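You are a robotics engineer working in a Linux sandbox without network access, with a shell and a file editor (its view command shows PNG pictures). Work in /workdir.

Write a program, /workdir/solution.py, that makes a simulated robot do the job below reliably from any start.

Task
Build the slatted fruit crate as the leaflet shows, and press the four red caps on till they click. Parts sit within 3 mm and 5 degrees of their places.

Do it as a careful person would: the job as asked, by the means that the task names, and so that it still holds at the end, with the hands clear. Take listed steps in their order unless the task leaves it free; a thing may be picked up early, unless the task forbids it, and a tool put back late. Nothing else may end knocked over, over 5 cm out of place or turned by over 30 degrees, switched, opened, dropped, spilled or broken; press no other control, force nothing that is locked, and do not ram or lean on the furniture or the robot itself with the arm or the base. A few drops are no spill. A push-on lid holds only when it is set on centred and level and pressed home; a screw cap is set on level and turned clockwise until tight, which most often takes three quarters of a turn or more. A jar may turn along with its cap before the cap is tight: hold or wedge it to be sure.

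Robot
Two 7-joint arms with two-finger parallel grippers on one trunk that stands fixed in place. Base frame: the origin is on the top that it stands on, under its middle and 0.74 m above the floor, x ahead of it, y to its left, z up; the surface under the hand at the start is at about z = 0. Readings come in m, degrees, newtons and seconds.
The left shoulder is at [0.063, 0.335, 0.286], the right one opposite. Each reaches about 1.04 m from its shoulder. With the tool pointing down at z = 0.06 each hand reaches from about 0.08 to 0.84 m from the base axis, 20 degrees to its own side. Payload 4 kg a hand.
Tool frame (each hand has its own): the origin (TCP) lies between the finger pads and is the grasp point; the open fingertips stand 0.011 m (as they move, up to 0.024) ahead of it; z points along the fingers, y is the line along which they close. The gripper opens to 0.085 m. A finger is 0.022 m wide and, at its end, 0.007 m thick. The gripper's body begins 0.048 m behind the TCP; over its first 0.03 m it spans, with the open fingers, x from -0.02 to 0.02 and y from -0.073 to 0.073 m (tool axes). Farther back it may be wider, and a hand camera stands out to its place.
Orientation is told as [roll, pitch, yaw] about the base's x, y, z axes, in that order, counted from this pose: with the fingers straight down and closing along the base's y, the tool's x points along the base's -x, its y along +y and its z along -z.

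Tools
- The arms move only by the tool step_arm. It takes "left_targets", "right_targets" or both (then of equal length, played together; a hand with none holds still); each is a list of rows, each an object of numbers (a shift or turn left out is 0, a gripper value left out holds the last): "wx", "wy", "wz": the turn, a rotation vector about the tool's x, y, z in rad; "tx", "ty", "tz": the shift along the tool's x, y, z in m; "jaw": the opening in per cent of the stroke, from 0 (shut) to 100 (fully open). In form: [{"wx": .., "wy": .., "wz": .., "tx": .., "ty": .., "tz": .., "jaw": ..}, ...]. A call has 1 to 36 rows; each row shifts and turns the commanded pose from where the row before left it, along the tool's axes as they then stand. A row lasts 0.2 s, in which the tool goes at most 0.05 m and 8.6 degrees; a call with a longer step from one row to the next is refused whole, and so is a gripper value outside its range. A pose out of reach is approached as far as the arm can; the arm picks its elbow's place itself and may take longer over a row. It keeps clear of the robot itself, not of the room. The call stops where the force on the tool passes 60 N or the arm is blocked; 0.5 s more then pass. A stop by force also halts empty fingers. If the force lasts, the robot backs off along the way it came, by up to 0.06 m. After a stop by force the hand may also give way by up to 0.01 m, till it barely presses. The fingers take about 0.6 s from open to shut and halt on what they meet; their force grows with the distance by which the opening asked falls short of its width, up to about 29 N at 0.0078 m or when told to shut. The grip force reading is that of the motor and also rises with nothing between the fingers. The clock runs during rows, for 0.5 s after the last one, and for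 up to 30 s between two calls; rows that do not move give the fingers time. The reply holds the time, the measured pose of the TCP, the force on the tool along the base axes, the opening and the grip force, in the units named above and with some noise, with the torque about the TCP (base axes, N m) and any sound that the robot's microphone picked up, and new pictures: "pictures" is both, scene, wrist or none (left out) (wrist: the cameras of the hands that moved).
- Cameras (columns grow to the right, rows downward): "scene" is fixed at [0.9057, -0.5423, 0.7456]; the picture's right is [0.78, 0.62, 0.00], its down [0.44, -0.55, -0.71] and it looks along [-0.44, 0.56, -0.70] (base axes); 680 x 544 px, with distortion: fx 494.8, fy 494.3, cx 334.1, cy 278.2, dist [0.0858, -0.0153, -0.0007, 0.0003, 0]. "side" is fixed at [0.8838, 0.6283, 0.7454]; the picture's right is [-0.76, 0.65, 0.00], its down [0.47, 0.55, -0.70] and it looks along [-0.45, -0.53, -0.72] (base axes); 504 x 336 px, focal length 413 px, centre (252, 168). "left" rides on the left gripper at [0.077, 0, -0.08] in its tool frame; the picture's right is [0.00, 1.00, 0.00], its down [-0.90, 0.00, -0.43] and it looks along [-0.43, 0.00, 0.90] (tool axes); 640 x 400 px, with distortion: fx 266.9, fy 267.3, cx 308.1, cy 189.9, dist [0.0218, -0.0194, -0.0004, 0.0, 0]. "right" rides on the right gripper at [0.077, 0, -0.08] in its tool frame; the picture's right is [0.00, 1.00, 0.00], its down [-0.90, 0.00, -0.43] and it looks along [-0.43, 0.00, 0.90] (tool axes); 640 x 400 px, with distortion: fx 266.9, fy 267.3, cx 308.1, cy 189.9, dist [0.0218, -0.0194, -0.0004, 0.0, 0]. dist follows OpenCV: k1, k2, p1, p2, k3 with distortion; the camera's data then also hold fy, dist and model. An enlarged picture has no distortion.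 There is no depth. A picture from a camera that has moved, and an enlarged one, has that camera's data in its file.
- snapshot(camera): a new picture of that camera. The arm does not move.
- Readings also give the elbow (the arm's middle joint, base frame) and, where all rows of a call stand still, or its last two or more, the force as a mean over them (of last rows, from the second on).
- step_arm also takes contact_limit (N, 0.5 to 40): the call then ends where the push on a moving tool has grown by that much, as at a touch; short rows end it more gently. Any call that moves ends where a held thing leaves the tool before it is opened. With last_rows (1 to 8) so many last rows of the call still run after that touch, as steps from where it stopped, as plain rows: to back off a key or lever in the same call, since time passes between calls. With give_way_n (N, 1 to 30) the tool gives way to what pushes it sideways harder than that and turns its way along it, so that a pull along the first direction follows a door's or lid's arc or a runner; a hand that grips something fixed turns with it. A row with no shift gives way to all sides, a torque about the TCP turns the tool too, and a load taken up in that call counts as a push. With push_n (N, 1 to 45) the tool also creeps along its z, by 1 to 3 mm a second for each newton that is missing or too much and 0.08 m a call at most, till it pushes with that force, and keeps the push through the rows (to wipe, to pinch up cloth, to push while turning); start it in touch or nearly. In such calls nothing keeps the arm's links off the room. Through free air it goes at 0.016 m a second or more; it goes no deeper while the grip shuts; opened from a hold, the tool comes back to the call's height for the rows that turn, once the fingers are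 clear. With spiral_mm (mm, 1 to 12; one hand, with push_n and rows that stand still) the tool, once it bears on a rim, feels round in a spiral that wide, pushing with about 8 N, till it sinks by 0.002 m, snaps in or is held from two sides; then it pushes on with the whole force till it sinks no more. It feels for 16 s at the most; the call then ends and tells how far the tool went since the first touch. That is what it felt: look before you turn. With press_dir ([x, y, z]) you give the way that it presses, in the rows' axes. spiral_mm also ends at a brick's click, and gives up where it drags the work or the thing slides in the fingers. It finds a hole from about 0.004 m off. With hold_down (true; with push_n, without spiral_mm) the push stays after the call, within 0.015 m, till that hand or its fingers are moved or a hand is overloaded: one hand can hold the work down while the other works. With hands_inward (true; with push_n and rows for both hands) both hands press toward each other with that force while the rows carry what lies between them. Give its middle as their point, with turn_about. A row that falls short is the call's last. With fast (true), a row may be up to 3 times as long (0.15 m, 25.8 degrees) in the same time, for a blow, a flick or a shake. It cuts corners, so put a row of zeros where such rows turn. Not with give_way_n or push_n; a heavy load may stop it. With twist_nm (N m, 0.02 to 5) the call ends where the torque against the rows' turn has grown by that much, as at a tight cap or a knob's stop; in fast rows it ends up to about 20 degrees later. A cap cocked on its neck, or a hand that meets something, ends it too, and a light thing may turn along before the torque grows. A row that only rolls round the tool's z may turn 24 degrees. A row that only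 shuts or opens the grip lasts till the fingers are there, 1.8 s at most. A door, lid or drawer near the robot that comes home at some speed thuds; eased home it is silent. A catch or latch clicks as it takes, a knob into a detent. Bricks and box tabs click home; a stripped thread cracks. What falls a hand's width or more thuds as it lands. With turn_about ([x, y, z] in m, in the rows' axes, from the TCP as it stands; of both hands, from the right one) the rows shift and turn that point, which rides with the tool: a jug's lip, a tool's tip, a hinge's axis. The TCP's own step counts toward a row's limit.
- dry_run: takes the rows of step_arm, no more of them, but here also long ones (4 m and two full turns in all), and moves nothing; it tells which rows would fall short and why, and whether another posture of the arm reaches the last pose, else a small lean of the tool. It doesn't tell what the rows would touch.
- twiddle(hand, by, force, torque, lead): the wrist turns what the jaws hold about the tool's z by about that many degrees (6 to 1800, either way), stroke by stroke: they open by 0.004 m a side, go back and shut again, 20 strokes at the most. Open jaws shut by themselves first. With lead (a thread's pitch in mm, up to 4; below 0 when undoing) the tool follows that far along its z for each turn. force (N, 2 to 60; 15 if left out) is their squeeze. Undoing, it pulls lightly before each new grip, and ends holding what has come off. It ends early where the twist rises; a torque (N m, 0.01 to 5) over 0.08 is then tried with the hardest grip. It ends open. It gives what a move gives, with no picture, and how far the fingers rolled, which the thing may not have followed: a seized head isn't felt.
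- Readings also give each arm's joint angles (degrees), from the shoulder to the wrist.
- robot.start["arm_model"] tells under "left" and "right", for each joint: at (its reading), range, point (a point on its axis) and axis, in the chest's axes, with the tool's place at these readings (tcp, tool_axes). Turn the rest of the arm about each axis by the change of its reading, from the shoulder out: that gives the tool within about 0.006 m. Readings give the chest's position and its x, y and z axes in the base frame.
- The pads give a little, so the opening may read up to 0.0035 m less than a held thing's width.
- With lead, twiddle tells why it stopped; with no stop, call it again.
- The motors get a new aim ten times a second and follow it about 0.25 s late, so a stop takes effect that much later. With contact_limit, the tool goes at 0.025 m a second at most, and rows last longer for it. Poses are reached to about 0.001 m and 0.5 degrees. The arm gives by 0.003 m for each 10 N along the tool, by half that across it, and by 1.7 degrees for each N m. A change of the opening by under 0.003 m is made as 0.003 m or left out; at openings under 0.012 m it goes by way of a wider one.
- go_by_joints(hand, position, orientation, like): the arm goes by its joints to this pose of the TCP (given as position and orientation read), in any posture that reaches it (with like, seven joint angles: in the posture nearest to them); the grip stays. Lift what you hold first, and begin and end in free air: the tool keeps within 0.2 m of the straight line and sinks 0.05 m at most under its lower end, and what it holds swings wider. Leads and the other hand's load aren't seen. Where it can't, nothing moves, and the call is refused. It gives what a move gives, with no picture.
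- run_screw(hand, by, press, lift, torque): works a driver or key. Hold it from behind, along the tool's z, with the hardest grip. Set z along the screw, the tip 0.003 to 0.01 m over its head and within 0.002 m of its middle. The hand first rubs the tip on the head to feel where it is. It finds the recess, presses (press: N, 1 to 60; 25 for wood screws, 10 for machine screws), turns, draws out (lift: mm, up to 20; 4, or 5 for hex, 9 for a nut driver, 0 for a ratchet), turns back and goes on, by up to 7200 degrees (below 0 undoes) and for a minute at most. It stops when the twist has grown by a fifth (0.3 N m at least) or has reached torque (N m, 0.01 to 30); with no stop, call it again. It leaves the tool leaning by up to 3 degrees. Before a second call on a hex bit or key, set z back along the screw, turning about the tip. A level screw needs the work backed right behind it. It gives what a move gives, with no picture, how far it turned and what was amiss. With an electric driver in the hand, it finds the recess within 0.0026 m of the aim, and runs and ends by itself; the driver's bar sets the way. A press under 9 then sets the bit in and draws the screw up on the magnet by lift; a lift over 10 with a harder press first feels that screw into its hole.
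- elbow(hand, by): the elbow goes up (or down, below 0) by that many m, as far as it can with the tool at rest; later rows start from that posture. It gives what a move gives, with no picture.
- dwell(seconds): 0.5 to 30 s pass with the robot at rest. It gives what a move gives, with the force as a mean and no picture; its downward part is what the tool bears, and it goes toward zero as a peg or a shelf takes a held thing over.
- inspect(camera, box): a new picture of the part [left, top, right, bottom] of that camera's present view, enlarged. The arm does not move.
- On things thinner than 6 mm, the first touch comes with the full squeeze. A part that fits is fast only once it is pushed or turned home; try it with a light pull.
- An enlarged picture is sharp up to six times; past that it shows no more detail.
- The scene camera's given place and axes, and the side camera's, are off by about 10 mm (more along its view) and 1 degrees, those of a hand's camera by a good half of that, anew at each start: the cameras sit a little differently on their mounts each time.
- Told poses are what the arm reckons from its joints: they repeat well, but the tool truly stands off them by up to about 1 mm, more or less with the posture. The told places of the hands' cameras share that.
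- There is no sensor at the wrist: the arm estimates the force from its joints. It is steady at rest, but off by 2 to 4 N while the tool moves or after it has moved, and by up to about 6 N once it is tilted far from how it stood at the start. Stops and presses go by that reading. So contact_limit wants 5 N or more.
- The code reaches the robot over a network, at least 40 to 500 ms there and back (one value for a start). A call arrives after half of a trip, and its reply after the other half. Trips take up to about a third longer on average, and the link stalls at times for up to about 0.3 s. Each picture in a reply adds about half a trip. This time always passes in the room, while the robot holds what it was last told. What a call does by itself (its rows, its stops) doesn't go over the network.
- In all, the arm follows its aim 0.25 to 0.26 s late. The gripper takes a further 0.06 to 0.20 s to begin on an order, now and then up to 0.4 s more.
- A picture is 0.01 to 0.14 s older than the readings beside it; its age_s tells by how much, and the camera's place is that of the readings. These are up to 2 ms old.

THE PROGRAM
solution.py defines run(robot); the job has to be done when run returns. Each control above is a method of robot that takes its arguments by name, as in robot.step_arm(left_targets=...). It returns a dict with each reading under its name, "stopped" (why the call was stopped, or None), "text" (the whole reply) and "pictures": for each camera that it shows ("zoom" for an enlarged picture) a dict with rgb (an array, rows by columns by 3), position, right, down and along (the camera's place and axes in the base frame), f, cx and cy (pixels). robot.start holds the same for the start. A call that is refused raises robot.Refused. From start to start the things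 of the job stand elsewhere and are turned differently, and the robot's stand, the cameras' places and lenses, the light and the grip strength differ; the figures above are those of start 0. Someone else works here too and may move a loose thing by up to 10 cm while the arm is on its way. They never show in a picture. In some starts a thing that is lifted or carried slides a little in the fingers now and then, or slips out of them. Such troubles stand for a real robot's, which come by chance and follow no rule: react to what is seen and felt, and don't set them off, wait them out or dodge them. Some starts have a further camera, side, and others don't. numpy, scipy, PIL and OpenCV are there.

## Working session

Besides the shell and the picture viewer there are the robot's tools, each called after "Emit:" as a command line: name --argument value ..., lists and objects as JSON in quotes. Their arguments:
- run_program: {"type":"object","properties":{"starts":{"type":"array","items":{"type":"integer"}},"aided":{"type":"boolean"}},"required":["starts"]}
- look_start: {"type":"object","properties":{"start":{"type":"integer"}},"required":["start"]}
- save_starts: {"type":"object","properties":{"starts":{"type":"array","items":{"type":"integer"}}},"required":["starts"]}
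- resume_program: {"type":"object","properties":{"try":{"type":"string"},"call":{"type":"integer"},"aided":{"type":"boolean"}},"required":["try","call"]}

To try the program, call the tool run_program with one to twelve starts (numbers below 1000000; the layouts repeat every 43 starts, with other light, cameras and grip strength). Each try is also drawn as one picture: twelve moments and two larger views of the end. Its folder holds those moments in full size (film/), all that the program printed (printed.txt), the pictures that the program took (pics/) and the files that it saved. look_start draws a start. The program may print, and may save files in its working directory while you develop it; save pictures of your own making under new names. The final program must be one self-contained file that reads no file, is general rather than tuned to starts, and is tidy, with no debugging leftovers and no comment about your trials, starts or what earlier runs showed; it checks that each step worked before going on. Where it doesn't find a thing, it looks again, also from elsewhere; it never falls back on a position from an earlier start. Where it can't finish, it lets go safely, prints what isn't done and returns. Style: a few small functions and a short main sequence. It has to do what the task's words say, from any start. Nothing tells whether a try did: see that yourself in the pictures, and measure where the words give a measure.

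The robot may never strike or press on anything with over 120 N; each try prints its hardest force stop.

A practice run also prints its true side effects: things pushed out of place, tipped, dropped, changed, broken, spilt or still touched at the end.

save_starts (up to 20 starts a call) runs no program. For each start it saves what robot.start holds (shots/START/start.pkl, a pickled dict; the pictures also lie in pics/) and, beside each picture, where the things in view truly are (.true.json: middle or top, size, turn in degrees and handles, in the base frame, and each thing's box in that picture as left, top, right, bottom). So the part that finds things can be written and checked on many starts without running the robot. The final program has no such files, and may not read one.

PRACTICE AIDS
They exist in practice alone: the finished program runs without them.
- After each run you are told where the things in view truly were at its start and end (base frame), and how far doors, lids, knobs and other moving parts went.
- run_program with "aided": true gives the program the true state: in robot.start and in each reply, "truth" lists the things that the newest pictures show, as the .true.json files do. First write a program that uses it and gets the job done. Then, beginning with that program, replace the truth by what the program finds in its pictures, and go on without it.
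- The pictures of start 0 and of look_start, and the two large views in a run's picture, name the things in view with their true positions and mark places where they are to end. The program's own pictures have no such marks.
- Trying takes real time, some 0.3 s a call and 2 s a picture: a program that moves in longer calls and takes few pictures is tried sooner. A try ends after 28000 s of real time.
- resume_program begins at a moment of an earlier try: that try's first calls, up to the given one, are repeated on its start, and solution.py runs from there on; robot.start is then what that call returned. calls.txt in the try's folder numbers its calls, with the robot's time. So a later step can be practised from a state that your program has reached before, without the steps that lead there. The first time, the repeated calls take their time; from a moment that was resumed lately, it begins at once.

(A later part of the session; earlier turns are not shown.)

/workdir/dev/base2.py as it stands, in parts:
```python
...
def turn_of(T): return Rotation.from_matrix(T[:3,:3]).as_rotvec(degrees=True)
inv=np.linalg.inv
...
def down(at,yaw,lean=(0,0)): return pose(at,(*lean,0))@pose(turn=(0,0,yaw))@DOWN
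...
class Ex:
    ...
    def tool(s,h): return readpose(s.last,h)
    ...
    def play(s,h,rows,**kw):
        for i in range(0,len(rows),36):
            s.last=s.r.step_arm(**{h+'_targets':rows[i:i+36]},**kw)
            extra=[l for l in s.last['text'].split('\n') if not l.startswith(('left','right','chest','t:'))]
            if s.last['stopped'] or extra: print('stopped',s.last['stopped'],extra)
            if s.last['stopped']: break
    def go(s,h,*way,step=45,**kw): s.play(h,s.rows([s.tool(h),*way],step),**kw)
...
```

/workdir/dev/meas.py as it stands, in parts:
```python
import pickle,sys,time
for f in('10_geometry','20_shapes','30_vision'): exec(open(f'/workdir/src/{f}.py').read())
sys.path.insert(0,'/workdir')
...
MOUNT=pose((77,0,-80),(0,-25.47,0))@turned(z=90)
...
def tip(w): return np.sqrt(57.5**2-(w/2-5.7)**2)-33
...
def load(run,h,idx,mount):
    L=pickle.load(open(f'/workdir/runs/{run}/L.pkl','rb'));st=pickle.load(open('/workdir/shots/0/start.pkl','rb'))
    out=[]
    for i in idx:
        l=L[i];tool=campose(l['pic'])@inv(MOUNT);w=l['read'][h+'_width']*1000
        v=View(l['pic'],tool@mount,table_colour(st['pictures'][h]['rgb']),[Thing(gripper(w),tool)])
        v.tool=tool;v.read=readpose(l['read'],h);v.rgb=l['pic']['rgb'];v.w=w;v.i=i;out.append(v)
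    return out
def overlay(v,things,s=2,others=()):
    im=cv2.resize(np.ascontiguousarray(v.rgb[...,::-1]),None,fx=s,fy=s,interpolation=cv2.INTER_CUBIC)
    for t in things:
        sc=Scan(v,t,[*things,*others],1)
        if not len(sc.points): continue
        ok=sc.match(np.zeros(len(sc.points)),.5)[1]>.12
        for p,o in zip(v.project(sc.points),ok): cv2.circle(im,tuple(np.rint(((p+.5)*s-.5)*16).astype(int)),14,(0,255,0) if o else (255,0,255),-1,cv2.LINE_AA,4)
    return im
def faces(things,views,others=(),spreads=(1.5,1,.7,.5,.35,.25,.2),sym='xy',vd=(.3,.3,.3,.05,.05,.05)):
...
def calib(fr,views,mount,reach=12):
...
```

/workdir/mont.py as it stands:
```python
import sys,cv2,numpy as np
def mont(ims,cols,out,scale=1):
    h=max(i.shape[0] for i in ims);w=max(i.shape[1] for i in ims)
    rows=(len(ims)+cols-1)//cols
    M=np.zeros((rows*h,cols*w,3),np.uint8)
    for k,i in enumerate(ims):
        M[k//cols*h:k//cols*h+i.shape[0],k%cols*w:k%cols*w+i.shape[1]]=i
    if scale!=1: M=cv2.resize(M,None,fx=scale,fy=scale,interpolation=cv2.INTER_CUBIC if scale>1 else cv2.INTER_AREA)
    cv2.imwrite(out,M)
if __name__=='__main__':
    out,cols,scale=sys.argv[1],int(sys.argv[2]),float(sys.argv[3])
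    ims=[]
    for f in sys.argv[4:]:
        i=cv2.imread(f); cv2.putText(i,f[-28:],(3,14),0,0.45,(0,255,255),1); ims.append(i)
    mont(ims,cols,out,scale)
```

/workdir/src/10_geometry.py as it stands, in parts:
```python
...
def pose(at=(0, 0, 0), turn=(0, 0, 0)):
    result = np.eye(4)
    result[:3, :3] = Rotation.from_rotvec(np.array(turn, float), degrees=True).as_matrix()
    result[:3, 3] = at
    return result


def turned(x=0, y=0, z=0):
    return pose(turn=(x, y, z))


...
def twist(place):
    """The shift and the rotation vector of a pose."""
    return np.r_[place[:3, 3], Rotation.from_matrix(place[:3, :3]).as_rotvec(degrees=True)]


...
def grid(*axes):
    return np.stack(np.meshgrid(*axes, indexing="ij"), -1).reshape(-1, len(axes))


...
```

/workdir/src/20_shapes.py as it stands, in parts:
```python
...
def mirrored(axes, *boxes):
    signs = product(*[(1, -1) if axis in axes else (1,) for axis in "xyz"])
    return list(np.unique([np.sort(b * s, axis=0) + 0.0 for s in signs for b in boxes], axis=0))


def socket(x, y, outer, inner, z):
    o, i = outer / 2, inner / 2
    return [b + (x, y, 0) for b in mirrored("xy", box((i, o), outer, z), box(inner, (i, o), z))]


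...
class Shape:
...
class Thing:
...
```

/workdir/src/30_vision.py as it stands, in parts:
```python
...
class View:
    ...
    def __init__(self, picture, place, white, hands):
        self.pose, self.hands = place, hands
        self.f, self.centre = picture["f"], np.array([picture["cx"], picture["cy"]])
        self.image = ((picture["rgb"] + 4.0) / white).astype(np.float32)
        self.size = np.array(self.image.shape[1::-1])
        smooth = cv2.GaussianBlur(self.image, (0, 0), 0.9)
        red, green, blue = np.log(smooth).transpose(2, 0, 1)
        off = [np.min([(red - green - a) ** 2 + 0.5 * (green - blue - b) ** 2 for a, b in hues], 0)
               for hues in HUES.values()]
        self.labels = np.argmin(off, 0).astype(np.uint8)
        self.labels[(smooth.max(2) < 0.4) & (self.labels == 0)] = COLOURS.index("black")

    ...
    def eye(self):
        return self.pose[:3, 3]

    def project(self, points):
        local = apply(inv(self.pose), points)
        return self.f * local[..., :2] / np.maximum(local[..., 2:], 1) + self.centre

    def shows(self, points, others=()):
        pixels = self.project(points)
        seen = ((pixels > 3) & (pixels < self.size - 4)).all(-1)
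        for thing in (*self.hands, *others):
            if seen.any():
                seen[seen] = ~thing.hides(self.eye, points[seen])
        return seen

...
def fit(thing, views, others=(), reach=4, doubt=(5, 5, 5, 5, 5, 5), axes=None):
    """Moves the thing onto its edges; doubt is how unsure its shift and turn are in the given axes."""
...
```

View /workdir/v/a.png

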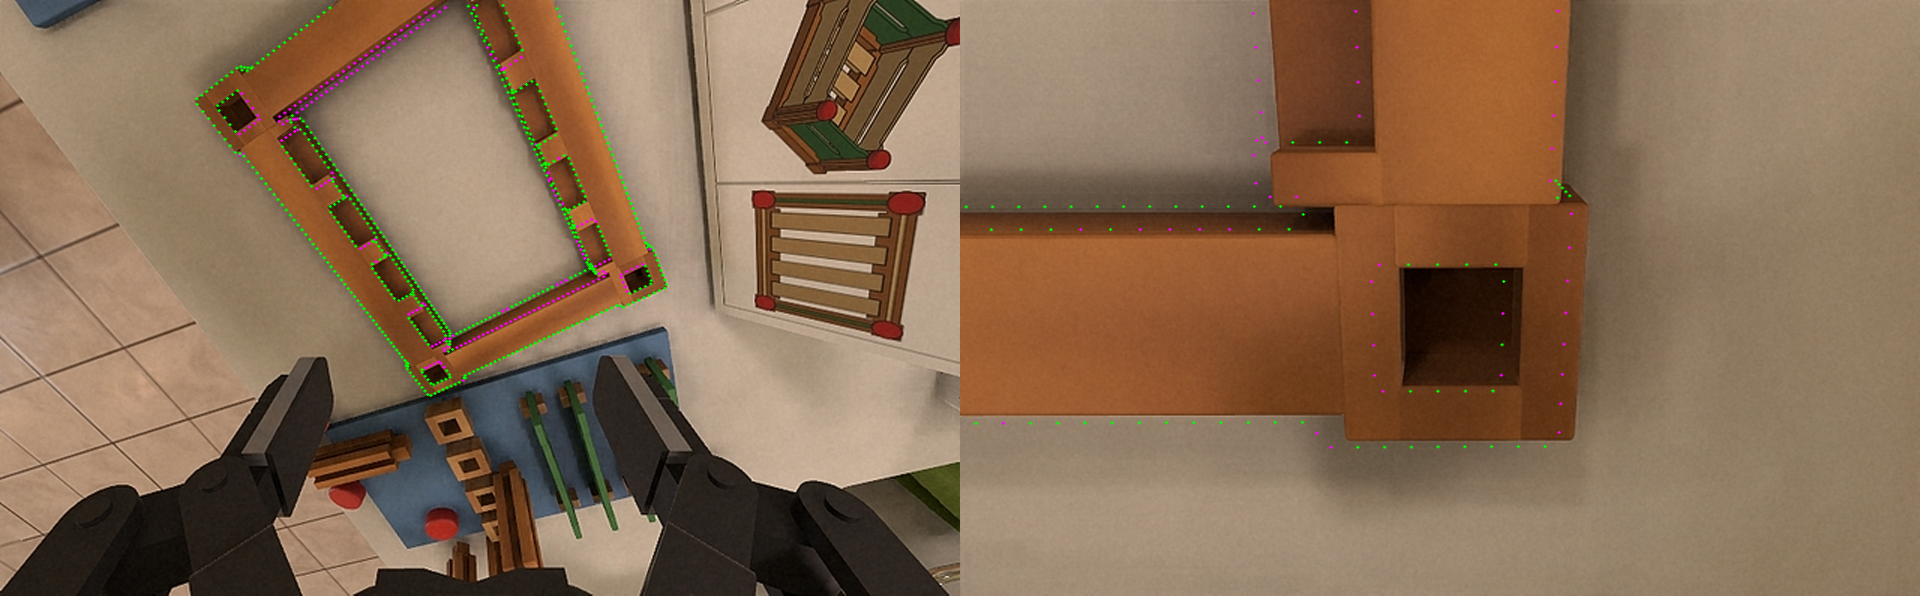

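```bash
cd /workdir; cat >> dev/meas.py <<'E'
FR=Shape('frame','brown',mirrored('xy',*socket(115,87,34,16.6,(0,20)),box((106,124),(78,96),(0,4)),box(196,(75.7,100),(0,20)),box(196,(62,76),(0,12)),box(16.6,(62,76),(12,20)),box((41.7,58.3),(62,76),(12,20)),box((91.7,98),(62,76),(12,20)),box((102,128),140,(0,20))),step=4)
def pads(w): return Shape('pads','black',mirrored('y',box(22,(w/2,w/2+7.5),(tip(w)-37.5,tip(w)))),step=1.5,bevel=0.5)
E
cat > dev/m1.py <<'E'
exec(open('/workdir/dev/meas.py').read())
M={};ims=[]
for h,run,idx in(('right','004_start0',[*range(1,14,2),25,27,29,31,33]),('left','006_start0',[*range(3,9),14,15,16,17])):
    V=load(run,h,idx,MOUNT);fr=Thing(FR,pose((461,19,0),(0,0,100)))
    t=time.time();m=calib(fr,V,MOUNT);print(time.time()-t,twist(inv(MOUNT)@m),twist(fr.pose));M[h]=m
    for v in V:
        f=Thing(FR,fr.pose);a=fit(f,[v],reach=2);print(round(a,2),twist(inv(pose(fr.at))@f.pose@inv(fr.pose)@pose(fr.at)))
    if h=='right': V+=load(run,h,range(24,34,2),m)
    faces([fr],V)
    for v in load(run,h,(15,17,19,21) if h=='right' else(9,10,11,12),m):
        v.hands=[];p=Thing(pads(v.w),v.tool)
        if v.i in(15,19,10,12): ims.append(overlay(v,[p],1.5))
        a=fit(p,[v],axes=v.tool,reach=2);print(v.w,a,twist(inv(v.tool)@p.pose))
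mont(ims,2,'/workdir/v/a.png');pickle.dump(M,open('/workdir/dev/M.pkl','wb'))
E
python3 dev/m1.py
```

```text
0.30269432067871094 [-1.8  -0.82 -4.82  0.18  0.15  0.25] [462.17  19.23  -0.35  -0.06  -0.04  99.77]
0.97 [ 0.09 -0.07  0.24  0.01 -0.11  0.05]
0.96 [-0.03  0.08 -0.29  0.08 -0.1  -0.03]
0.95 [-0.02  0.13  0.08 -0.03  0.04  0.01]
0.99 [ 0.1   0.24  0.14 -0.01  0.05  0.01]
0.98 [-0.06 -0.1  -0.2   0.04  0.   -0.04]
0.96 [ 0.33  0.04  0.32 -0.07 -0.16 -0.06]
0.98 [-0.44  0.1  -0.19 -0.06 -0.05 -0.02]
0.97 [ 0.04 -0.04  0.21  0.12  0.13  0.  ]
0.95 [ 0.44 -0.12  0.67  0.3   0.19 -0.02]
0.99 [-0.16 -0.05  0.14 -0.08  0.06 -0.06]
0.99 [-0.09  0.14 -0.19 -0.02 -0.04 -0.03]
0.93 [-0.08 -0.26 -0.18 -0.05 -0.08 -0.01]
x8.3+>8.37(74)  x41.7->41.72(68)  x58.3+>58.35(71)  x91.7->91.71(62)  x98.0->98.05(43)  x98.0+>98.40(59)  x102.0->102.12(647)  x106.7+>106.70(49)  x123.3->123.52(42)  x128.0+>128.11(403)  x132.0+>132.18(214)  y62.0->62.06(1179)  y70.0->70.07(62)  y75.7->75.80(243)  y78.7+>78.78(53)  y95.3->95.48(48)  y100.0+>100.26(747)  y104.0+>104.15(246)  z0.0->-0.10(150)  z12.0+>11.51(20)  z20.0+>19.78(539)
85.1 0.525 [-0.16  0.59  0.15  0.06  0.03  0.06]
51.2 0.5439560439560439 [-0.21  0.57  0.27  0.08 -0.1   0.08]
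30.4 0.532967032967033 [-0.77  0.61  0.65  0.06 -0.68  0.1 ]
8.3 0.554945054945055 [-2.08  0.76  1.48 -0.01 -2.25 -0.22]
0.25583696365356445 [  6.83  -2.25 -12.34  -0.16  -0.76  -0.21] [460.77  17.99  -0.01  -0.02   0.    99.74]
0.98 [-0.13 -0.04  0.17  0.02  0.01 -0.01]
0.97 [ 0.07  0.06 -0.03 -0.03  0.04 -0.02]
0.97 [ 0.01  0.01 -0.28  0.07 -0.21 -0.01]
0.98 [-0.11  0.04 -0.29  0.03  0.04  0.07]
0.98 [-0.04 -0.02  0.06  0.06 -0.03 -0.  ]
0.98 [ 0.14  0.1  -0.27  0.04  0.08 -0.  ]
0.88 [-1.28 -0.18 -0.19 -1.01  1.04 -0.67]
0.95 [-0.36 -0.39 -0.77 -0.03  0.23 -0.05]
0.87 [ 0.14  0.22  0.39  0.03  0.17 -0.1 ]
0.96 [-0.14 -0.15 -0.07 -0.1   0.21 -0.1 ]
x8.3+>8.46(51)  x41.7->41.65(53)  x58.3+>58.37(53)  x91.7->91.55(47)  x98.0->98.05(30)  x98.0+>98.07(36)  x102.0->101.88(533)  x106.7+>107.03(37)  x123.3->123.23(35)  x128.0+>128.11(414)  x132.0+>132.10(206)  y62.0->62.02(810)  y70.0->70.00(44)  y75.7->75.72(176)  y78.7+>79.03(41)  y95.3->95.16(38)  y100.0+>100.16(533)  y104.0+>104.00(214)  z0.0->0.40(180)  z12.0+>11.75(19)  z20.0+>19.75(475)
85.1 0.3901098901098901 [ 0.06  0.65  0.03  0.04 -0.04 -0.06]
50.6 0.4419889502762431 [-0.74  0.63  0.86 -0.01 -0.26 -0.14]
26.200000000000003 0.36875 [-0.02  0.68  0.14  0.14 -0.28 -0.01]
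6.7 0.44375 [-0.58  0.68  0.52  0.2  -0.82  0.14]
```

View /workdir/v/a.png

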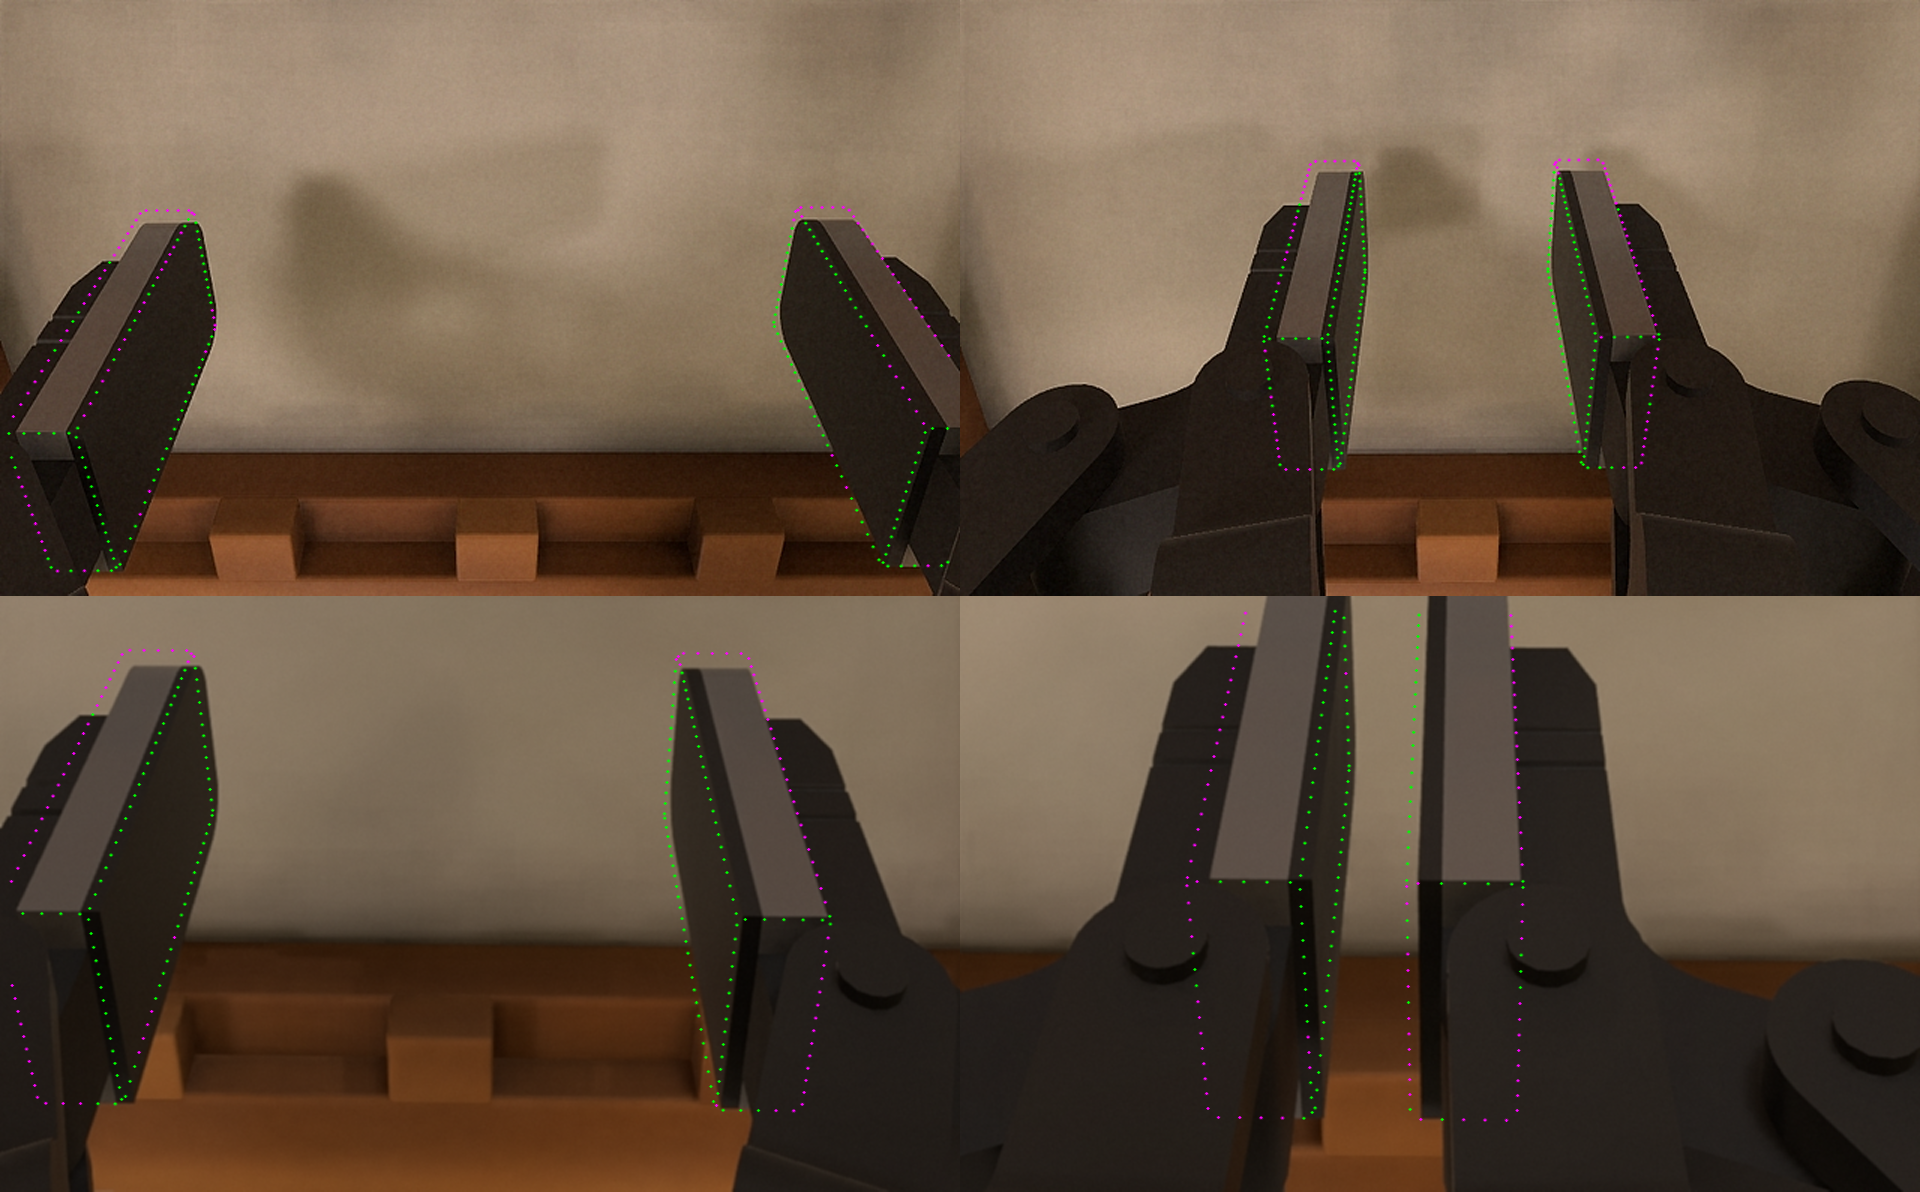

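```bash
cd /workdir; cat > dev/m2.py <<'E'
exec(open('/workdir/dev/meas.py').read())
for run,h,prs in(('004_start0','right',(24,26,28,30,32,37,41)),('006_start0','left',(20,26,28,34,38))):
  for i in prs:
    z,w=load(run,h,(i,i+1),MOUNT)
    k=z.f/w.f;A=np.array([[k,0,z.centre[0]-k*w.centre[0]],[0,k,z.centre[1]-k*w.centre[1]]])
    a=cv2.warpAffine(w.image[...,2],A,tuple(z.size),flags=cv2.INTER_CUBIC,borderMode=cv2.BORDER_REPLICATE);b=cv2.GaussianBlur(z.image[...,2],(0,0),k*.7)
    W=np.eye(2,3,dtype=np.float32);_,W=cv2.findTransformECC(b,a,W,cv2.MOTION_TRANSLATION)
    print(i,round(k,2),w.f,w.centre,w.size,W[:,2]/(k-1),twist(inv(z.pose)@w.pose))
E
python3 dev/m2.py
```

```text
24 2.52 249.6 [304.1 186.3] [640 397] [-0.27 -0.18] [-0.   -0.09 -0.04  0.01 -0.   -0.  ]
26 2.52 249.6 [304.1 186.3] [640 397] [-0.25 -0.1 ] [0. 0. 0. 0. 0. 0.]
28 2.53 249.6 [304.1 186.3] [640 397] [-0.38 -0.3 ] [0. 0. 0. 0. 0. 0.]
30 2.52 249.6 [304.1 186.3] [640 397] [-0.17 -0.22] [-0.  0.  0.  0. -0.  0.]
32 2.52 249.6 [304.1 186.3] [640 397] [-0.52 -0.21] [-0. -0.  0. -0.  0.  0.]
37 3.35 249.6 [304.1 186.3] [640 397] [-0.22 -0.06] [ 0. -0.  0.  0.  0. -0.]
41 3.38 249.6 [304.1 186.3] [640 397] [-0.24 -0.09] [-0.  0. -0. -0.  0. -0.]
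20 4.09 249.6 [304.1 186.3] [640 397] [-0.4 -0.5] [ 0.    0.    0.   -0.   -0.01 -0.  ]
26 3.54 249.6 [304.1 186.3] [640 397] [-0.29 -0.15] [ 0.  0.  0. -0.  0.  0.]
28 3.54 249.6 [304.1 186.3] [640 397] [-0.31 -0.03] [-0. -0.  0.  0. -0.  0.]
34 5.44 249.6 [304.1 186.3] [640 397] [-0.33  0.02] [ 0.  0.  0. -0. -0. -0.]
38 4.52 249.6 [304.1 186.3] [640 397] [-0.31 -0.07] [ 0.  0.  0. -0.  0. -0.]
```

```bash
cd /workdir; sed -i 's/np.array(\[picture\["cx"\], picture\["cy"\]\])/np.array([picture["cx"], picture["cy"]]) - 0.3/' src/30_vision.py; python3 dev/m1.py | grep -E '^0\.[0-9]{5}'; cat > dev/m2.py <<'E'
exec(open('/workdir/dev/meas.py').read())
M=pickle.load(open('/workdir/dev/M.pkl','rb'))
POST=Shape('post','brown',mirrored('xy',box((4,13),(4,13),(-38,44)),box(14,14,(-38,44)),box(15,15,(-52,-38))),disc=(5,44,52),step=2.5)
CAP=Shape('cap','red',disc=(16,-7,7),bevel=1.5)
def side(n,c,L): return Shape(n,c,mirrored('x',box(L-56,6,32),box((L/2-20,L/2),6,40)))
GREEN=side('g','green',158);LONG=side('l','pale',214);FLOOR=Shape('f','pale',[box(150,32,8)])
V=load('006_start0','left',range(14,44),M['left'])
P=[Thing(POST,pose((505,288,60),(0,0,-84))),Thing(POST,pose((546,391,52),(0,0,-179))),Thing(POST,pose((599,409,52),(0,0,-133))),Thing(POST,pose((631,211,21),(0,0,-5))@turned(y=90))]
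G=[Thing(GREEN,pose((355+35*i,280,28),(0,0,90))) for i in range(4)]
for p in P+G: print(round(fit(p,V,P+G,reach=2),2),p.at,p.pose[:3,2])
faces(P,V,G);faces(G,V,P)
def back(v,uv,z):
    r=v.pose[:3,:3]@np.r_[(np.array(uv)-v.centre)/v.f,1];return v.eye+r*(z-v.eye[2])/r[2]
C=[Thing(CAP,pose(back(V[26-14],(540,28),22)-[0,0,7])),Thing(CAP,pose(back(V[20-14],(523,84),14)-[0,0,7]))]
for p in C: print(round(fit(p,V,P+G,reach=4),2),p.at,p.pose[:3,2])
faces(C,V,P+G)
def ortho(views,z,x0,x1,y0,y1,s=2):
    g=grid(np.arange(x0,x1,1/s),np.arange(y0,y1,1/s),[z]);sh=((x1-x0)*s,(y1-y0)*s);A=[]
    for v in views:
        im=cv2.remap(v.rgb[...,::-1].copy(),v.project(g).reshape(*sh,2).astype(np.float32),None,cv2.INTER_LINEAR).astype(np.float32);im[~v.shows(g).reshape(sh)]=np.nan;A.append(im)
    im=np.nan_to_num(np.nanmedian(A,0)).astype(np.uint8)
    for x in range(x0,x1,20):
        im[(x-x0)*s,::4]=255;cv2.putText(im,str(x),(0,(x-x0)*s),0,.35,(0,255,255))
    for y in range(y0,y1,20):
        im[::4,(y-y0)*s]=255;cv2.putText(im,str(y),((y-y0)*s,10),0,.35,(0,255,255))
    return im
ims=[ortho([V[i-14] for i in(14,15,16,17,21,33,35,37,27)],z,320,700,160,400) for z in(8,26)]
V=load('004_start0','right',range(34,45),M['right'])
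G=[Thing(LONG,pose((355+35*i,-275,28),(0,0,90))) for i in range(4)];P=[Thing(FLOOR,pose((573,-356+54*i,20))) for i in range(4)]
for p in P+G: print(round(fit(p,V,P+G,reach=3),2),p.at,p.pose[:3,2])
faces(P,V,G);faces(G,V,P)
ims+=[ortho([V[i-34] for i in(34,35,36,40,42)],z,320,700,-400,-150) for z in(8,18)]
mont(ims,4,'/workdir/v/a.png')
E
python3 dev/m2.py 2>&1 | grep -v -i warn
```

```text
0.2732563018798828 [-1.82 -0.86 -4.75  0.23  0.09  0.25] [462.18  19.23  -0.33  -0.06  -0.01  99.76]
0.22469711303710938 [  6.61  -2.35 -12.34  -0.13  -0.78  -0.2 ] [460.77  18.     0.06  -0.01   0.01  99.74]
  im=np.nan_to_num(np.nanmedian(A,0)).astype(np.uint8)
0.8 [505.09 287.34  59.01] [-0. -0.  1.]
0.87 [546.14 390.29  51.21] [-0.  0.  1.]
0.93 [599.19 408.41  51.14] [-0. -0.  1.]
0.88 [630.38 210.27  21.07] [ 1.   -0.03 -0.01]
0.66 [354.7  279.37  27.12] [ 0.03 -0.    1.  ]
0.67 [389.9  279.36  27.89] [0.02 0.   1.  ]
0.66 [424.67 279.39  27.88] [ 0.03 -0.    1.  ]
0.67 [459.93 279.37  27.98] [ 0.02 -0.    1.  ]
r5.0+>5.08(460)  x4.0->3.71(787)  x4.99+>4.88(1)  x5.0+>5.07(5)  x7.0+>7.20(77)  x7.5+>7.82(153)  x13.0+>12.87(3052)  y4.0->3.70(1015)  y7.0+>7.18(71)  y7.5+>7.81(258)  y13.0+>12.89(3393)  z-52.0->-50.82(184)  z-38.0->-36.84(191)  z-38.0+>-37.82(18)  z44.0+>43.78(397)  z52.0+>51.62(208)
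x51.0+>49.94(86)  x59.0->56.79(114)  x79.0+>78.84(814)  y3.0+>3.03(3950)  z-20.0->-19.17(21)  z-16.0->-14.17(188)  z16.0+>15.18(530)  z20.0+>20.09(248)
0.66 [596.72 337.85  16.5 ] [ 0.09 -0.17  0.98]
0.72 [658.36 162.99  11.93] [-0.02 -0.16  0.99]
r16.0+>17.70(1114)  z-7.0->-8.03(38)  z7.0+>5.15(129)
0.85 [ 575.55 -355.72   19.51] [-0.  0.  1.]
0.9 [ 575.31 -301.63   19.41] [-0.    0.01  1.  ]
0.98 [ 575.33 -247.5    19.38] [ 0.   -0.01  1.  ]
0.84 [ 575.17 -193.54   19.5 ] [ 0. -0.  1.]
0.67 [ 357.04 -274.67   27.81] [0.04 0.   1.  ]
0.72 [ 391.86 -274.89   27.46] [ 0.01 -0.    1.  ]
0.77 [ 427.09 -275.02   27.18] [ 0. -0.  1.]
0.82 [ 461.9  -274.96   28.24] [ 0.03 -0.    1.  ]
x75.0+>74.78(426)  y16.0+>15.92(2107)  z-4.0->-3.35(107)  z4.0+>4.19(338)
x79.0+>78.77(27)  x87.0->84.88(62)  x107.0+>107.01(233)  y3.0+>2.99(2901)  z-20.0->-19.67(13)  z-16.0->-14.81(154)  z16.0+>14.80(309)  z20.0+>19.84(106)
```

View /workdir/v/a.png

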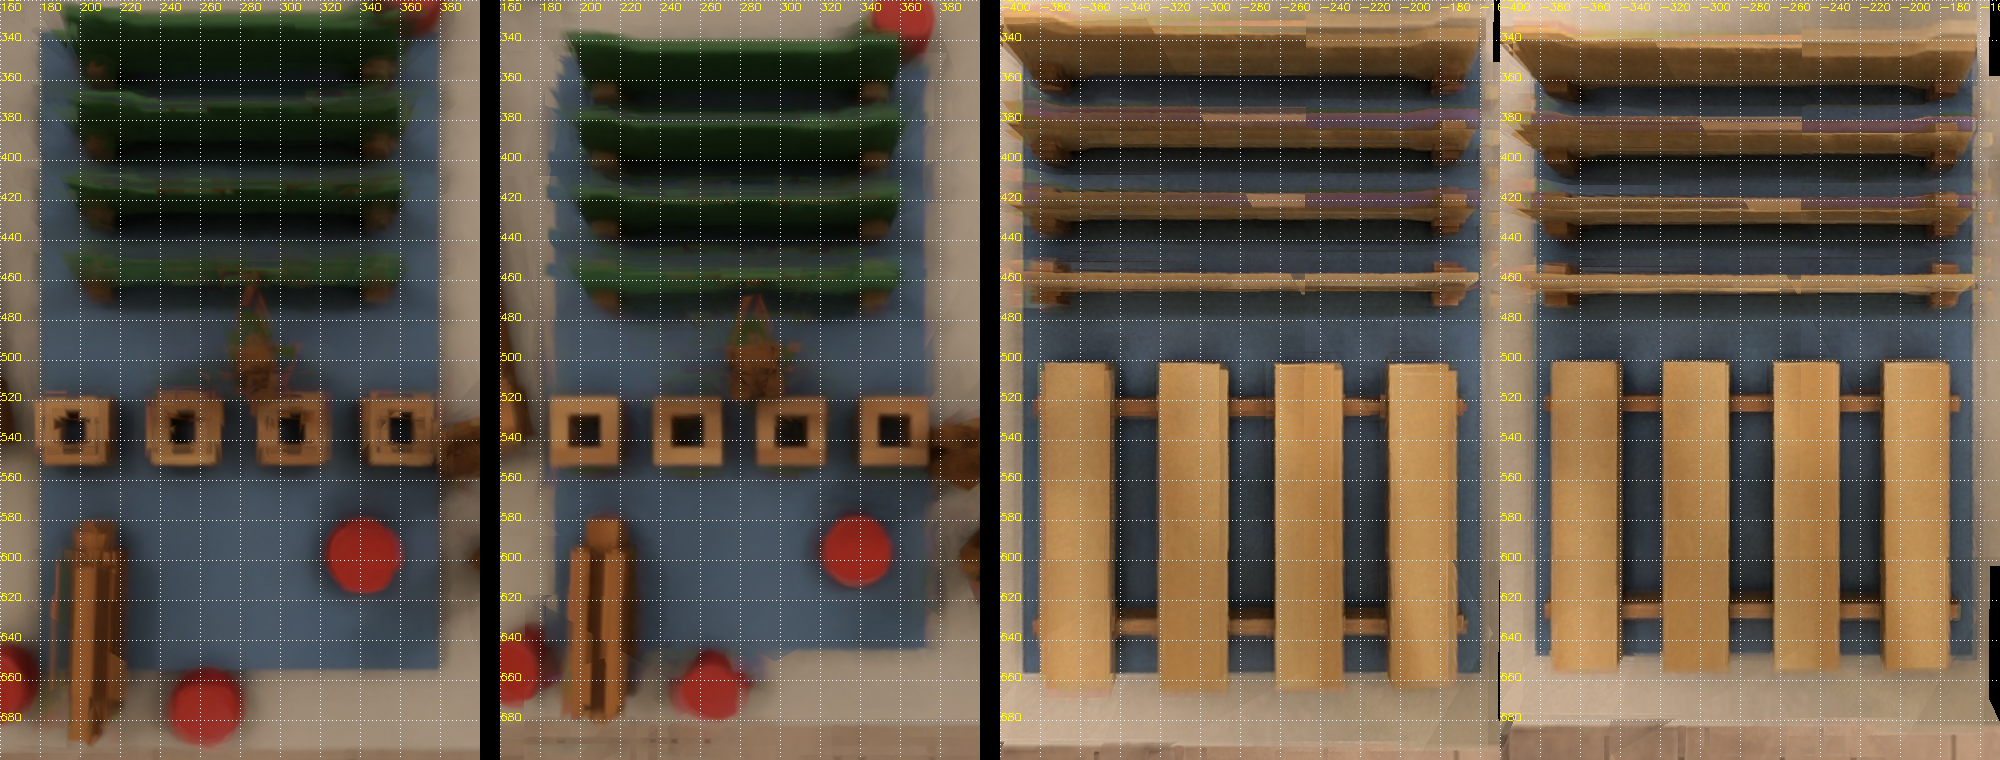

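```bash
cd /workdir; cat > src/25_models.py <<'E'
def side_slat(name, colour, length):
    ends = box((length / 2 - 22, length / 2), 6, 40)
    return Shape(name, colour, mirrored("x", box(length - 60, 6, 30), ends), alike=HALF_TURNS)


def tray(name, width, slat_length, fittings):
    jaws = [box(6, 12, (8, 20)) + (x + side, slat_length / 2 - 9, 0) for x in RACK for side in (-7, 7)]
    board = Shape(name, "blue", [box(320, width, (0, 8))], step=6)
    return board, Shape(name + " fittings", "brown", mirrored("y", *jaws, *fittings), step=4)


HALF_TURNS = [(0, 0, 0), (180, 0, 0), (0, 180, 0), (0, 0, 180)]
RACK = (-140, -105, -70, -35)
FRAME = Shape("frame", "brown", step=4, alike=HALF_TURNS[::3], boxes=mirrored(
    "xy", *socket(115, 87, 34, 16.6, (0, 20)), box((106, 124), (78, 96), (0, 4)), box((102, 128), 140, (0, 20)),
    box(196, (75.7, 100), (0, 20)), box(196, (62, 76), (0, 12)),
    *(box(x, (62, 76), (12, 20)) for x in (16.6, (41.7, 58.3), (91.7, 98)))))
FLOOR_SLAT = Shape("floor slat", "pale", [box(150, 32, 8)], alike=HALF_TURNS)
LONG_SLAT = side_slat("long slat", "pale", 214)
END_SLAT = side_slat("green slat", "green", 158)
POST = Shape("post", "brown", disc=(5, 42, 52), step=2.5, alike=[(0, 0, a) for a in range(0, 360, 90)], boxes=mirrored(
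    "xy", box((3.7, 13), (3.7, 13), (-38, 42)), box(14.4, 14.4, (-38, 42)), box(15.6, 15.6, (-52, -38))))
CAP = Shape("cap", "red", disc=(18, -7, 7), bevel=1.5, alike=[(0, 0, a) for a in range(0, 360, 15)])
WOOD_TRAY = tray("wood tray", 228, 214, [box(8, 206, (8, 16)) + (x, 0, 0) for x in (25.5, 130.5)])
POST_TRAY = tray("post tray", 200, 158, [b for y in (26, 78) for b in socket(40, y, 34, 17, (8, 24))])


E
sed -i "s/'20_shapes',/'20_shapes','25_models',/; s/tool=campose(l\['pic'\])@inv(MOUNT);w=/tool=campose(l['pic'])@inv(MOUNT);tool[:3,3]=readpose(l['read'],h)[:3,3];w=/" dev/meas.py; python3 dev/m1.py | grep -E '^0\.[0-9]'
cat > dev/m2.py <<'E'
exec(open('/workdir/dev/meas.py').read())
M=pickle.load(open('/workdir/dev/M.pkl','rb'))
V=load('006_start0','left',range(14,44),M['left'])
P=[Thing(POST,pose((505,288,60),(0,0,-84))),Thing(POST,pose((546,391,52),(0,0,-179))),Thing(POST,pose((599,409,52),(0,0,-133))),Thing(POST,pose((631,211,21),(0,0,-5))@turned(y=90))]
G=[Thing(END_SLAT,pose((355+35*i,280,28),(0,0,90))) for i in range(4)]
T=[Thing(s,pose((495,280,0))) for s in POST_TRAY]
C=[Thing(CAP,pose((595,338,15))),Thing(CAP,pose((658,160,7)))]
A=P+G+T+C
for p in A: print(round(fit(p,V,A,reach=4),2),p.at,p.pose[:3,2],end=';')
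print();faces(P,V,A);faces(G,V,A);faces(C,V,A);faces(T[:1],V,A);faces(T[1:],V,A,sym='y')
ims=[overlay(V[i-14],A,1.5) for i in(28,34)]
V=load('004_start0','right',range(34,45),M['right'])
G=[Thing(LONG_SLAT,pose((355+35*i,-275,28),(0,0,90))) for i in range(4)];P=[Thing(FLOOR_SLAT,pose((573,-356+54*i,20))) for i in range(4)]
T=[Thing(s,pose((495,-275,0))) for s in WOOD_TRAY];A=P+G+T
for p in A: print(round(fit(p,V,A,reach=4),2),p.at,p.pose[:3,2],end=';')
print();faces(P,V,A);faces(G,V,A);faces(T[:1],V,A);faces(T[1:],V,A,sym='y')
mont(ims,2,'/workdir/v/a.png')
E
python3 dev/m2.py 2>&1 | grep -v -i warn
```

```text
0.2956991195678711 [-1.99 -0.22 -4.64  0.37  0.08  0.31] [461.09  19.05  -0.32   0.01  -0.01  99.7 ]
0.97 [ 0.16  0.11  0.2  -0.03 -0.04  0.05]
0.96 [-0.13  0.15  0.02 -0.1  -0.12 -0.04]
0.95 [0.04 0.06 0.16 0.09 0.05 0.02]
0.99 [ 0.02  0.33  0.18  0.1  -0.13  0.01]
0.98 [-0.06 -0.08 -0.27 -0.04  0.13 -0.04]
0.96 [ 0.26  0.02  0.2  -0.11 -0.07 -0.01]
0.98 [-0.31  0.1   0.07 -0.07  0.01 -0.06]
0.97 [-0.01  0.    0.12  0.08  0.21 -0.  ]
0.95 [ 0.44 -0.26  0.76  0.41  0.17 -0.03]
0.99 [-0.3  -0.07  0.11 -0.06  0.15 -0.05]
0.99 [-0.16  0.06  0.07 -0.1   0.06 -0.04]
0.93 [ 0.05 -0.25 -0.1   0.07 -0.03 -0.01]
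0.24524307250976562 [  6.27  -2.1  -12.79  -0.14  -0.75  -0.2 ] [460.83  18.62   0.09  -0.02   0.01  99.75]
0.98 [-0.14 -0.01  0.25 -0.01  0.03 -0.01]
0.97 [ 0.09  0.07 -0.04 -0.04 -0.   -0.02]
0.97 [ 0.03 -0.06 -0.16  0.08 -0.18 -0.01]
0.98 [-0.07  0.18 -0.62  0.01  0.11  0.08]
0.98 [-0.11 -0.12  0.04  0.05  0.01 -0.01]
0.98 [ 0.1   0.1   0.02 -0.02  0.12  0.01]
0.88 [-1.45 -0.35 -0.19 -0.98  1.09 -0.66]
0.95 [-0.29 -0.36 -0.68 -0.02  0.27 -0.06]
0.87 [-0.05  0.07  0.14 -0.01  0.17 -0.09]
0.96 [-0.05 -0.03  0.   -0.07  0.16 -0.07]
0.81 [505.04 287.95  61.02] [-0. -0.  1.];0.9 [546.07 391.02  52.85] [-0.  0.  1.];0.92 [599.2  409.01  53.02] [-0. -0.  1.];0.89 [631.27 210.83  21.3 ] [ 1.   -0.03 -0.  ];0.71 [354.88 279.97  27.84] [ 0.01 -0.    1.  ];0.73 [389.99 279.98  28.42] [ 0.01 -0.    1.  ];0.7 [424.93 280.03  28.44] [ 0.01 -0.    1.  ];0.71 [460.04 280.    28.5 ] [ 0.01 -0.    1.  ];0.82 [495.03 279.89  -0.17] [-0. -0.  1.];0.32 [494.95 280.03   0.69] [ 0.01 -0.    1.  ];0.99 [596.14 339.98  14.11] [ 0.01 -0.    1.  ];0.94 [659.7  162.19   9.82] [ 0.02 -0.23  0.97];
r5.0+>5.04(485)  x3.7->3.70(718)  x4.99+>4.85(2)  x5.0+>5.04(5)  x7.2+>7.21(77)  x7.8+>7.83(160)  x13.0+>12.87(2974)  y3.7->3.70(951)  y7.2+>7.19(67)  y7.8+>7.83(267)  y13.0+>12.89(3300)  z-52.0->-52.06(182)  z-38.0->-38.09(183)  z-38.0+>-39.04(10)  z42.0+>42.52(367)  z52.0+>50.41(208)
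x49.0+>49.51(79)  x57.0->55.79(119)  x79.0+>78.85(817)  y3.0+>3.03(3815)  z-20.0->-19.68(19)  z-15.0->-14.57(203)  z15.0+>14.81(538)  z20.0+>19.72(254)
r18.0+>17.84(967)  z-7.0->-6.68(21)  z7.0+>6.36(158)
x160.0+>159.78(319)  y100.0+>100.09(812)  z0.0->0.47(24)  z8.0+>7.94(165)
x-150.0->-150.20(3)  x-136.0->-135.13(2)  x-130.0+>-129.59(4)  x-115.0->-115.39(4)  x-109.0+>-109.11(8)  x-101.0->-101.27(7)  x-95.0+>-94.59(8)  x-80.0->-80.41(1)  x-74.0+>-73.84(1)  x-66.0->-66.38(9)  x-60.0+>-59.63(7)  x-45.0->-45.41(2)  x-31.0->-31.09(10)  x-25.0+>-24.68(15)  x23.0->23.09(217)  x31.5+>31.78(98)  x48.5->48.13(70)  x57.0+>57.02(197)  y9.0->9.04(143)  y17.5+>17.77(35)  y34.5->34.30(48)  y43.0+>43.07(105)  y61.0->61.01(118)  y64.0->62.09(42)  y69.5+>69.88(35)  y76.0+>74.05(40)  y86.5->86.29(56)  y95.0+>94.95(67)  z8.0->8.04(37)  z20.0+>20.99(14)  z24.0+>23.50(120)
0.87 [ 574.21 -355.99   19.88] [ 0. -0.  1.];0.94 [ 573.98 -302.05   19.69] [0.   0.01 1.  ];0.97 [ 574.27 -247.86   19.36] [ 0. -0.  1.];0.9 [ 574.25 -193.68   19.15] [ 0.01 -0.    1.  ];0.71 [ 355.91 -274.79   27.88] [0.02 0.   1.  ];0.78 [ 390.89 -275.09   27.68] [ 0.01 -0.    1.  ];0.83 [ 426.09 -275.06   27.89] [-0. -0.  1.];0.86 [ 461.03 -275.23   28.1 ] [ 0.01 -0.    1.  ];0.81 [ 494.22 -274.8     1.66] [ 0.   -0.01  1.  ];0.47 [ 495.46 -273.6     0.01] [-0.  0.  1.];
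x75.0+>74.80(425)  y16.0+>15.93(2052)  z-4.0->-3.36(100)  z4.0+>4.15(338)
x77.0+>78.03(34)  x85.0->83.58(57)  x107.0+>106.98(228)  y3.0+>2.98(2788)  z-15.0->-14.83(158)  z15.0+>14.78(308)  z20.0+>19.79(108)
x160.0+>160.87(27)  y114.0+>115.04(370)  z8.0+>6.01(92)
x-136.0->-136.29(11)  x-130.0+>-129.52(14)  x-115.0->-115.25(5)  x-101.0->-101.42(21)  x-95.0+>-94.43(22)  x-80.0->-80.29(8)  x-74.0+>-72.23(5)  x-66.0->-66.44(15)  x-60.0+>-59.32(23)  x-45.0->-45.23(11)  x-39.0+>-39.06(6)  x-31.0->-31.70(25)  x-25.0+>-24.32(28)  x21.5->21.26(57)  x29.5+>29.19(85)  x126.5->126.43(6)  x134.5+>134.30(3)  y92.0->90.36(62)  y103.0+>104.97(13)  y104.0+>102.11(59)  z16.0+>15.27(20)  z20.0+>21.07(26)
```

View /workdir/v/a.png

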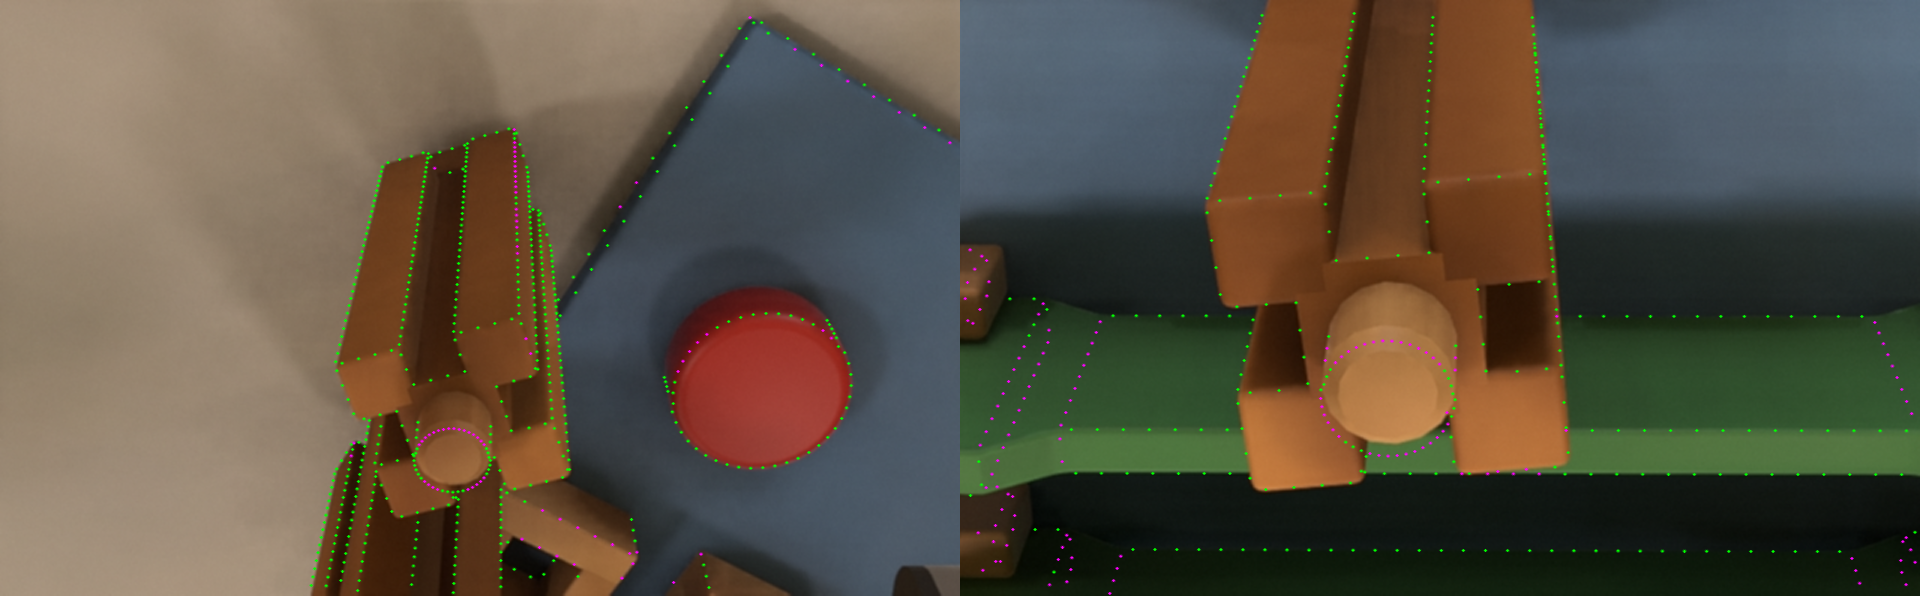

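```bash
cd /workdir; cat dev/base2.py > solution.py; cat >> solution.py <<'E'
def run(robot):
    b=Ex(robot);h='right';rng=np.random.default_rng(0);out={}
    def row(d): 
        d=np.r_[d,0,0,0][:6];return dict(zip(('tx','ty','tz','wx','wy','wz'),map(float,[*d[:3]/1000,*np.radians(d[3:])])))
    b.go(h,down((480,-20,250),0));b.go(h,down((480,-20,120),35))
    def test(name,make,n=16,**kw):
        T0=b.tool(h);C=np.eye(4);E=[]
        for i in range(n):
            rows=make(i)
            for d in rows: d=np.r_[d,0,0,0][:6];C=C@pose(d[:3],d[3:])
            b.play(h,[row(d) for d in rows],**kw)
            e=inv(T0@C)@b.tool(h);E.append(np.r_[e[:3,3],turn_of(e),b.last[h+'_ft_force'],b.last[h+'_moment']])
        E=np.array(E);out[name]=E;print(name,E.std(0))
    r=lambda s:rng.normal(size=6)*np.array([.3,.3,0,s,s,s])
    Z=np.array([0,0,1.,0,0,0]);Y=np.array([0,0,0,0,0,1.]);P=np.array([0,0,0,0,1.,0])
    test('z4',lambda i:[-4*Z+r(0),4*Z])
    test('z4rot',lambda i:[-4*Z+r(.15),4*Z])
    test('z4yaw',lambda i:[-4*Z+r(.15)+2*Y,-2*Y,4*Z])
    test('z4yawtog',lambda i:[-4*Z+r(.15)+2*Y,4*Z-2*Y])
    test('z12yaw',lambda i:[-12*Z+r(.15)+5*Y,6*Z-5*Y,6*Z])
    test('z30',lambda i:[-30*Z+r(.15)+5*Y,15*Z-5*Y,15*Z])
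    test('slow',lambda i:[-6*Z+r(.15)+2*Y,-2*Y]+[Z]*6)
    test('slowcl',lambda i:[-6*Z+r(.15)+2*Y,-2*Y]+[2*Z]*3,contact_limit=10)
    test('down1',lambda i:[Z],n=20)
    test('down3',lambda i:[Z*1.5]*2,n=14,contact_limit=6)
    print(b.last['text'])
    print(robot.dry_run(right_targets=[row((0,0,0,0,0,-90)),row((0,0,0,0,0,-90)),row((300,0,0)),row((-1000,0,0))]))
    print(robot.dry_run(right_targets=[row((0,0,0,0,0,-90))]))
    pickle.dump(out,open('E.pkl','wb'))
E
```

```text
(no output)
```

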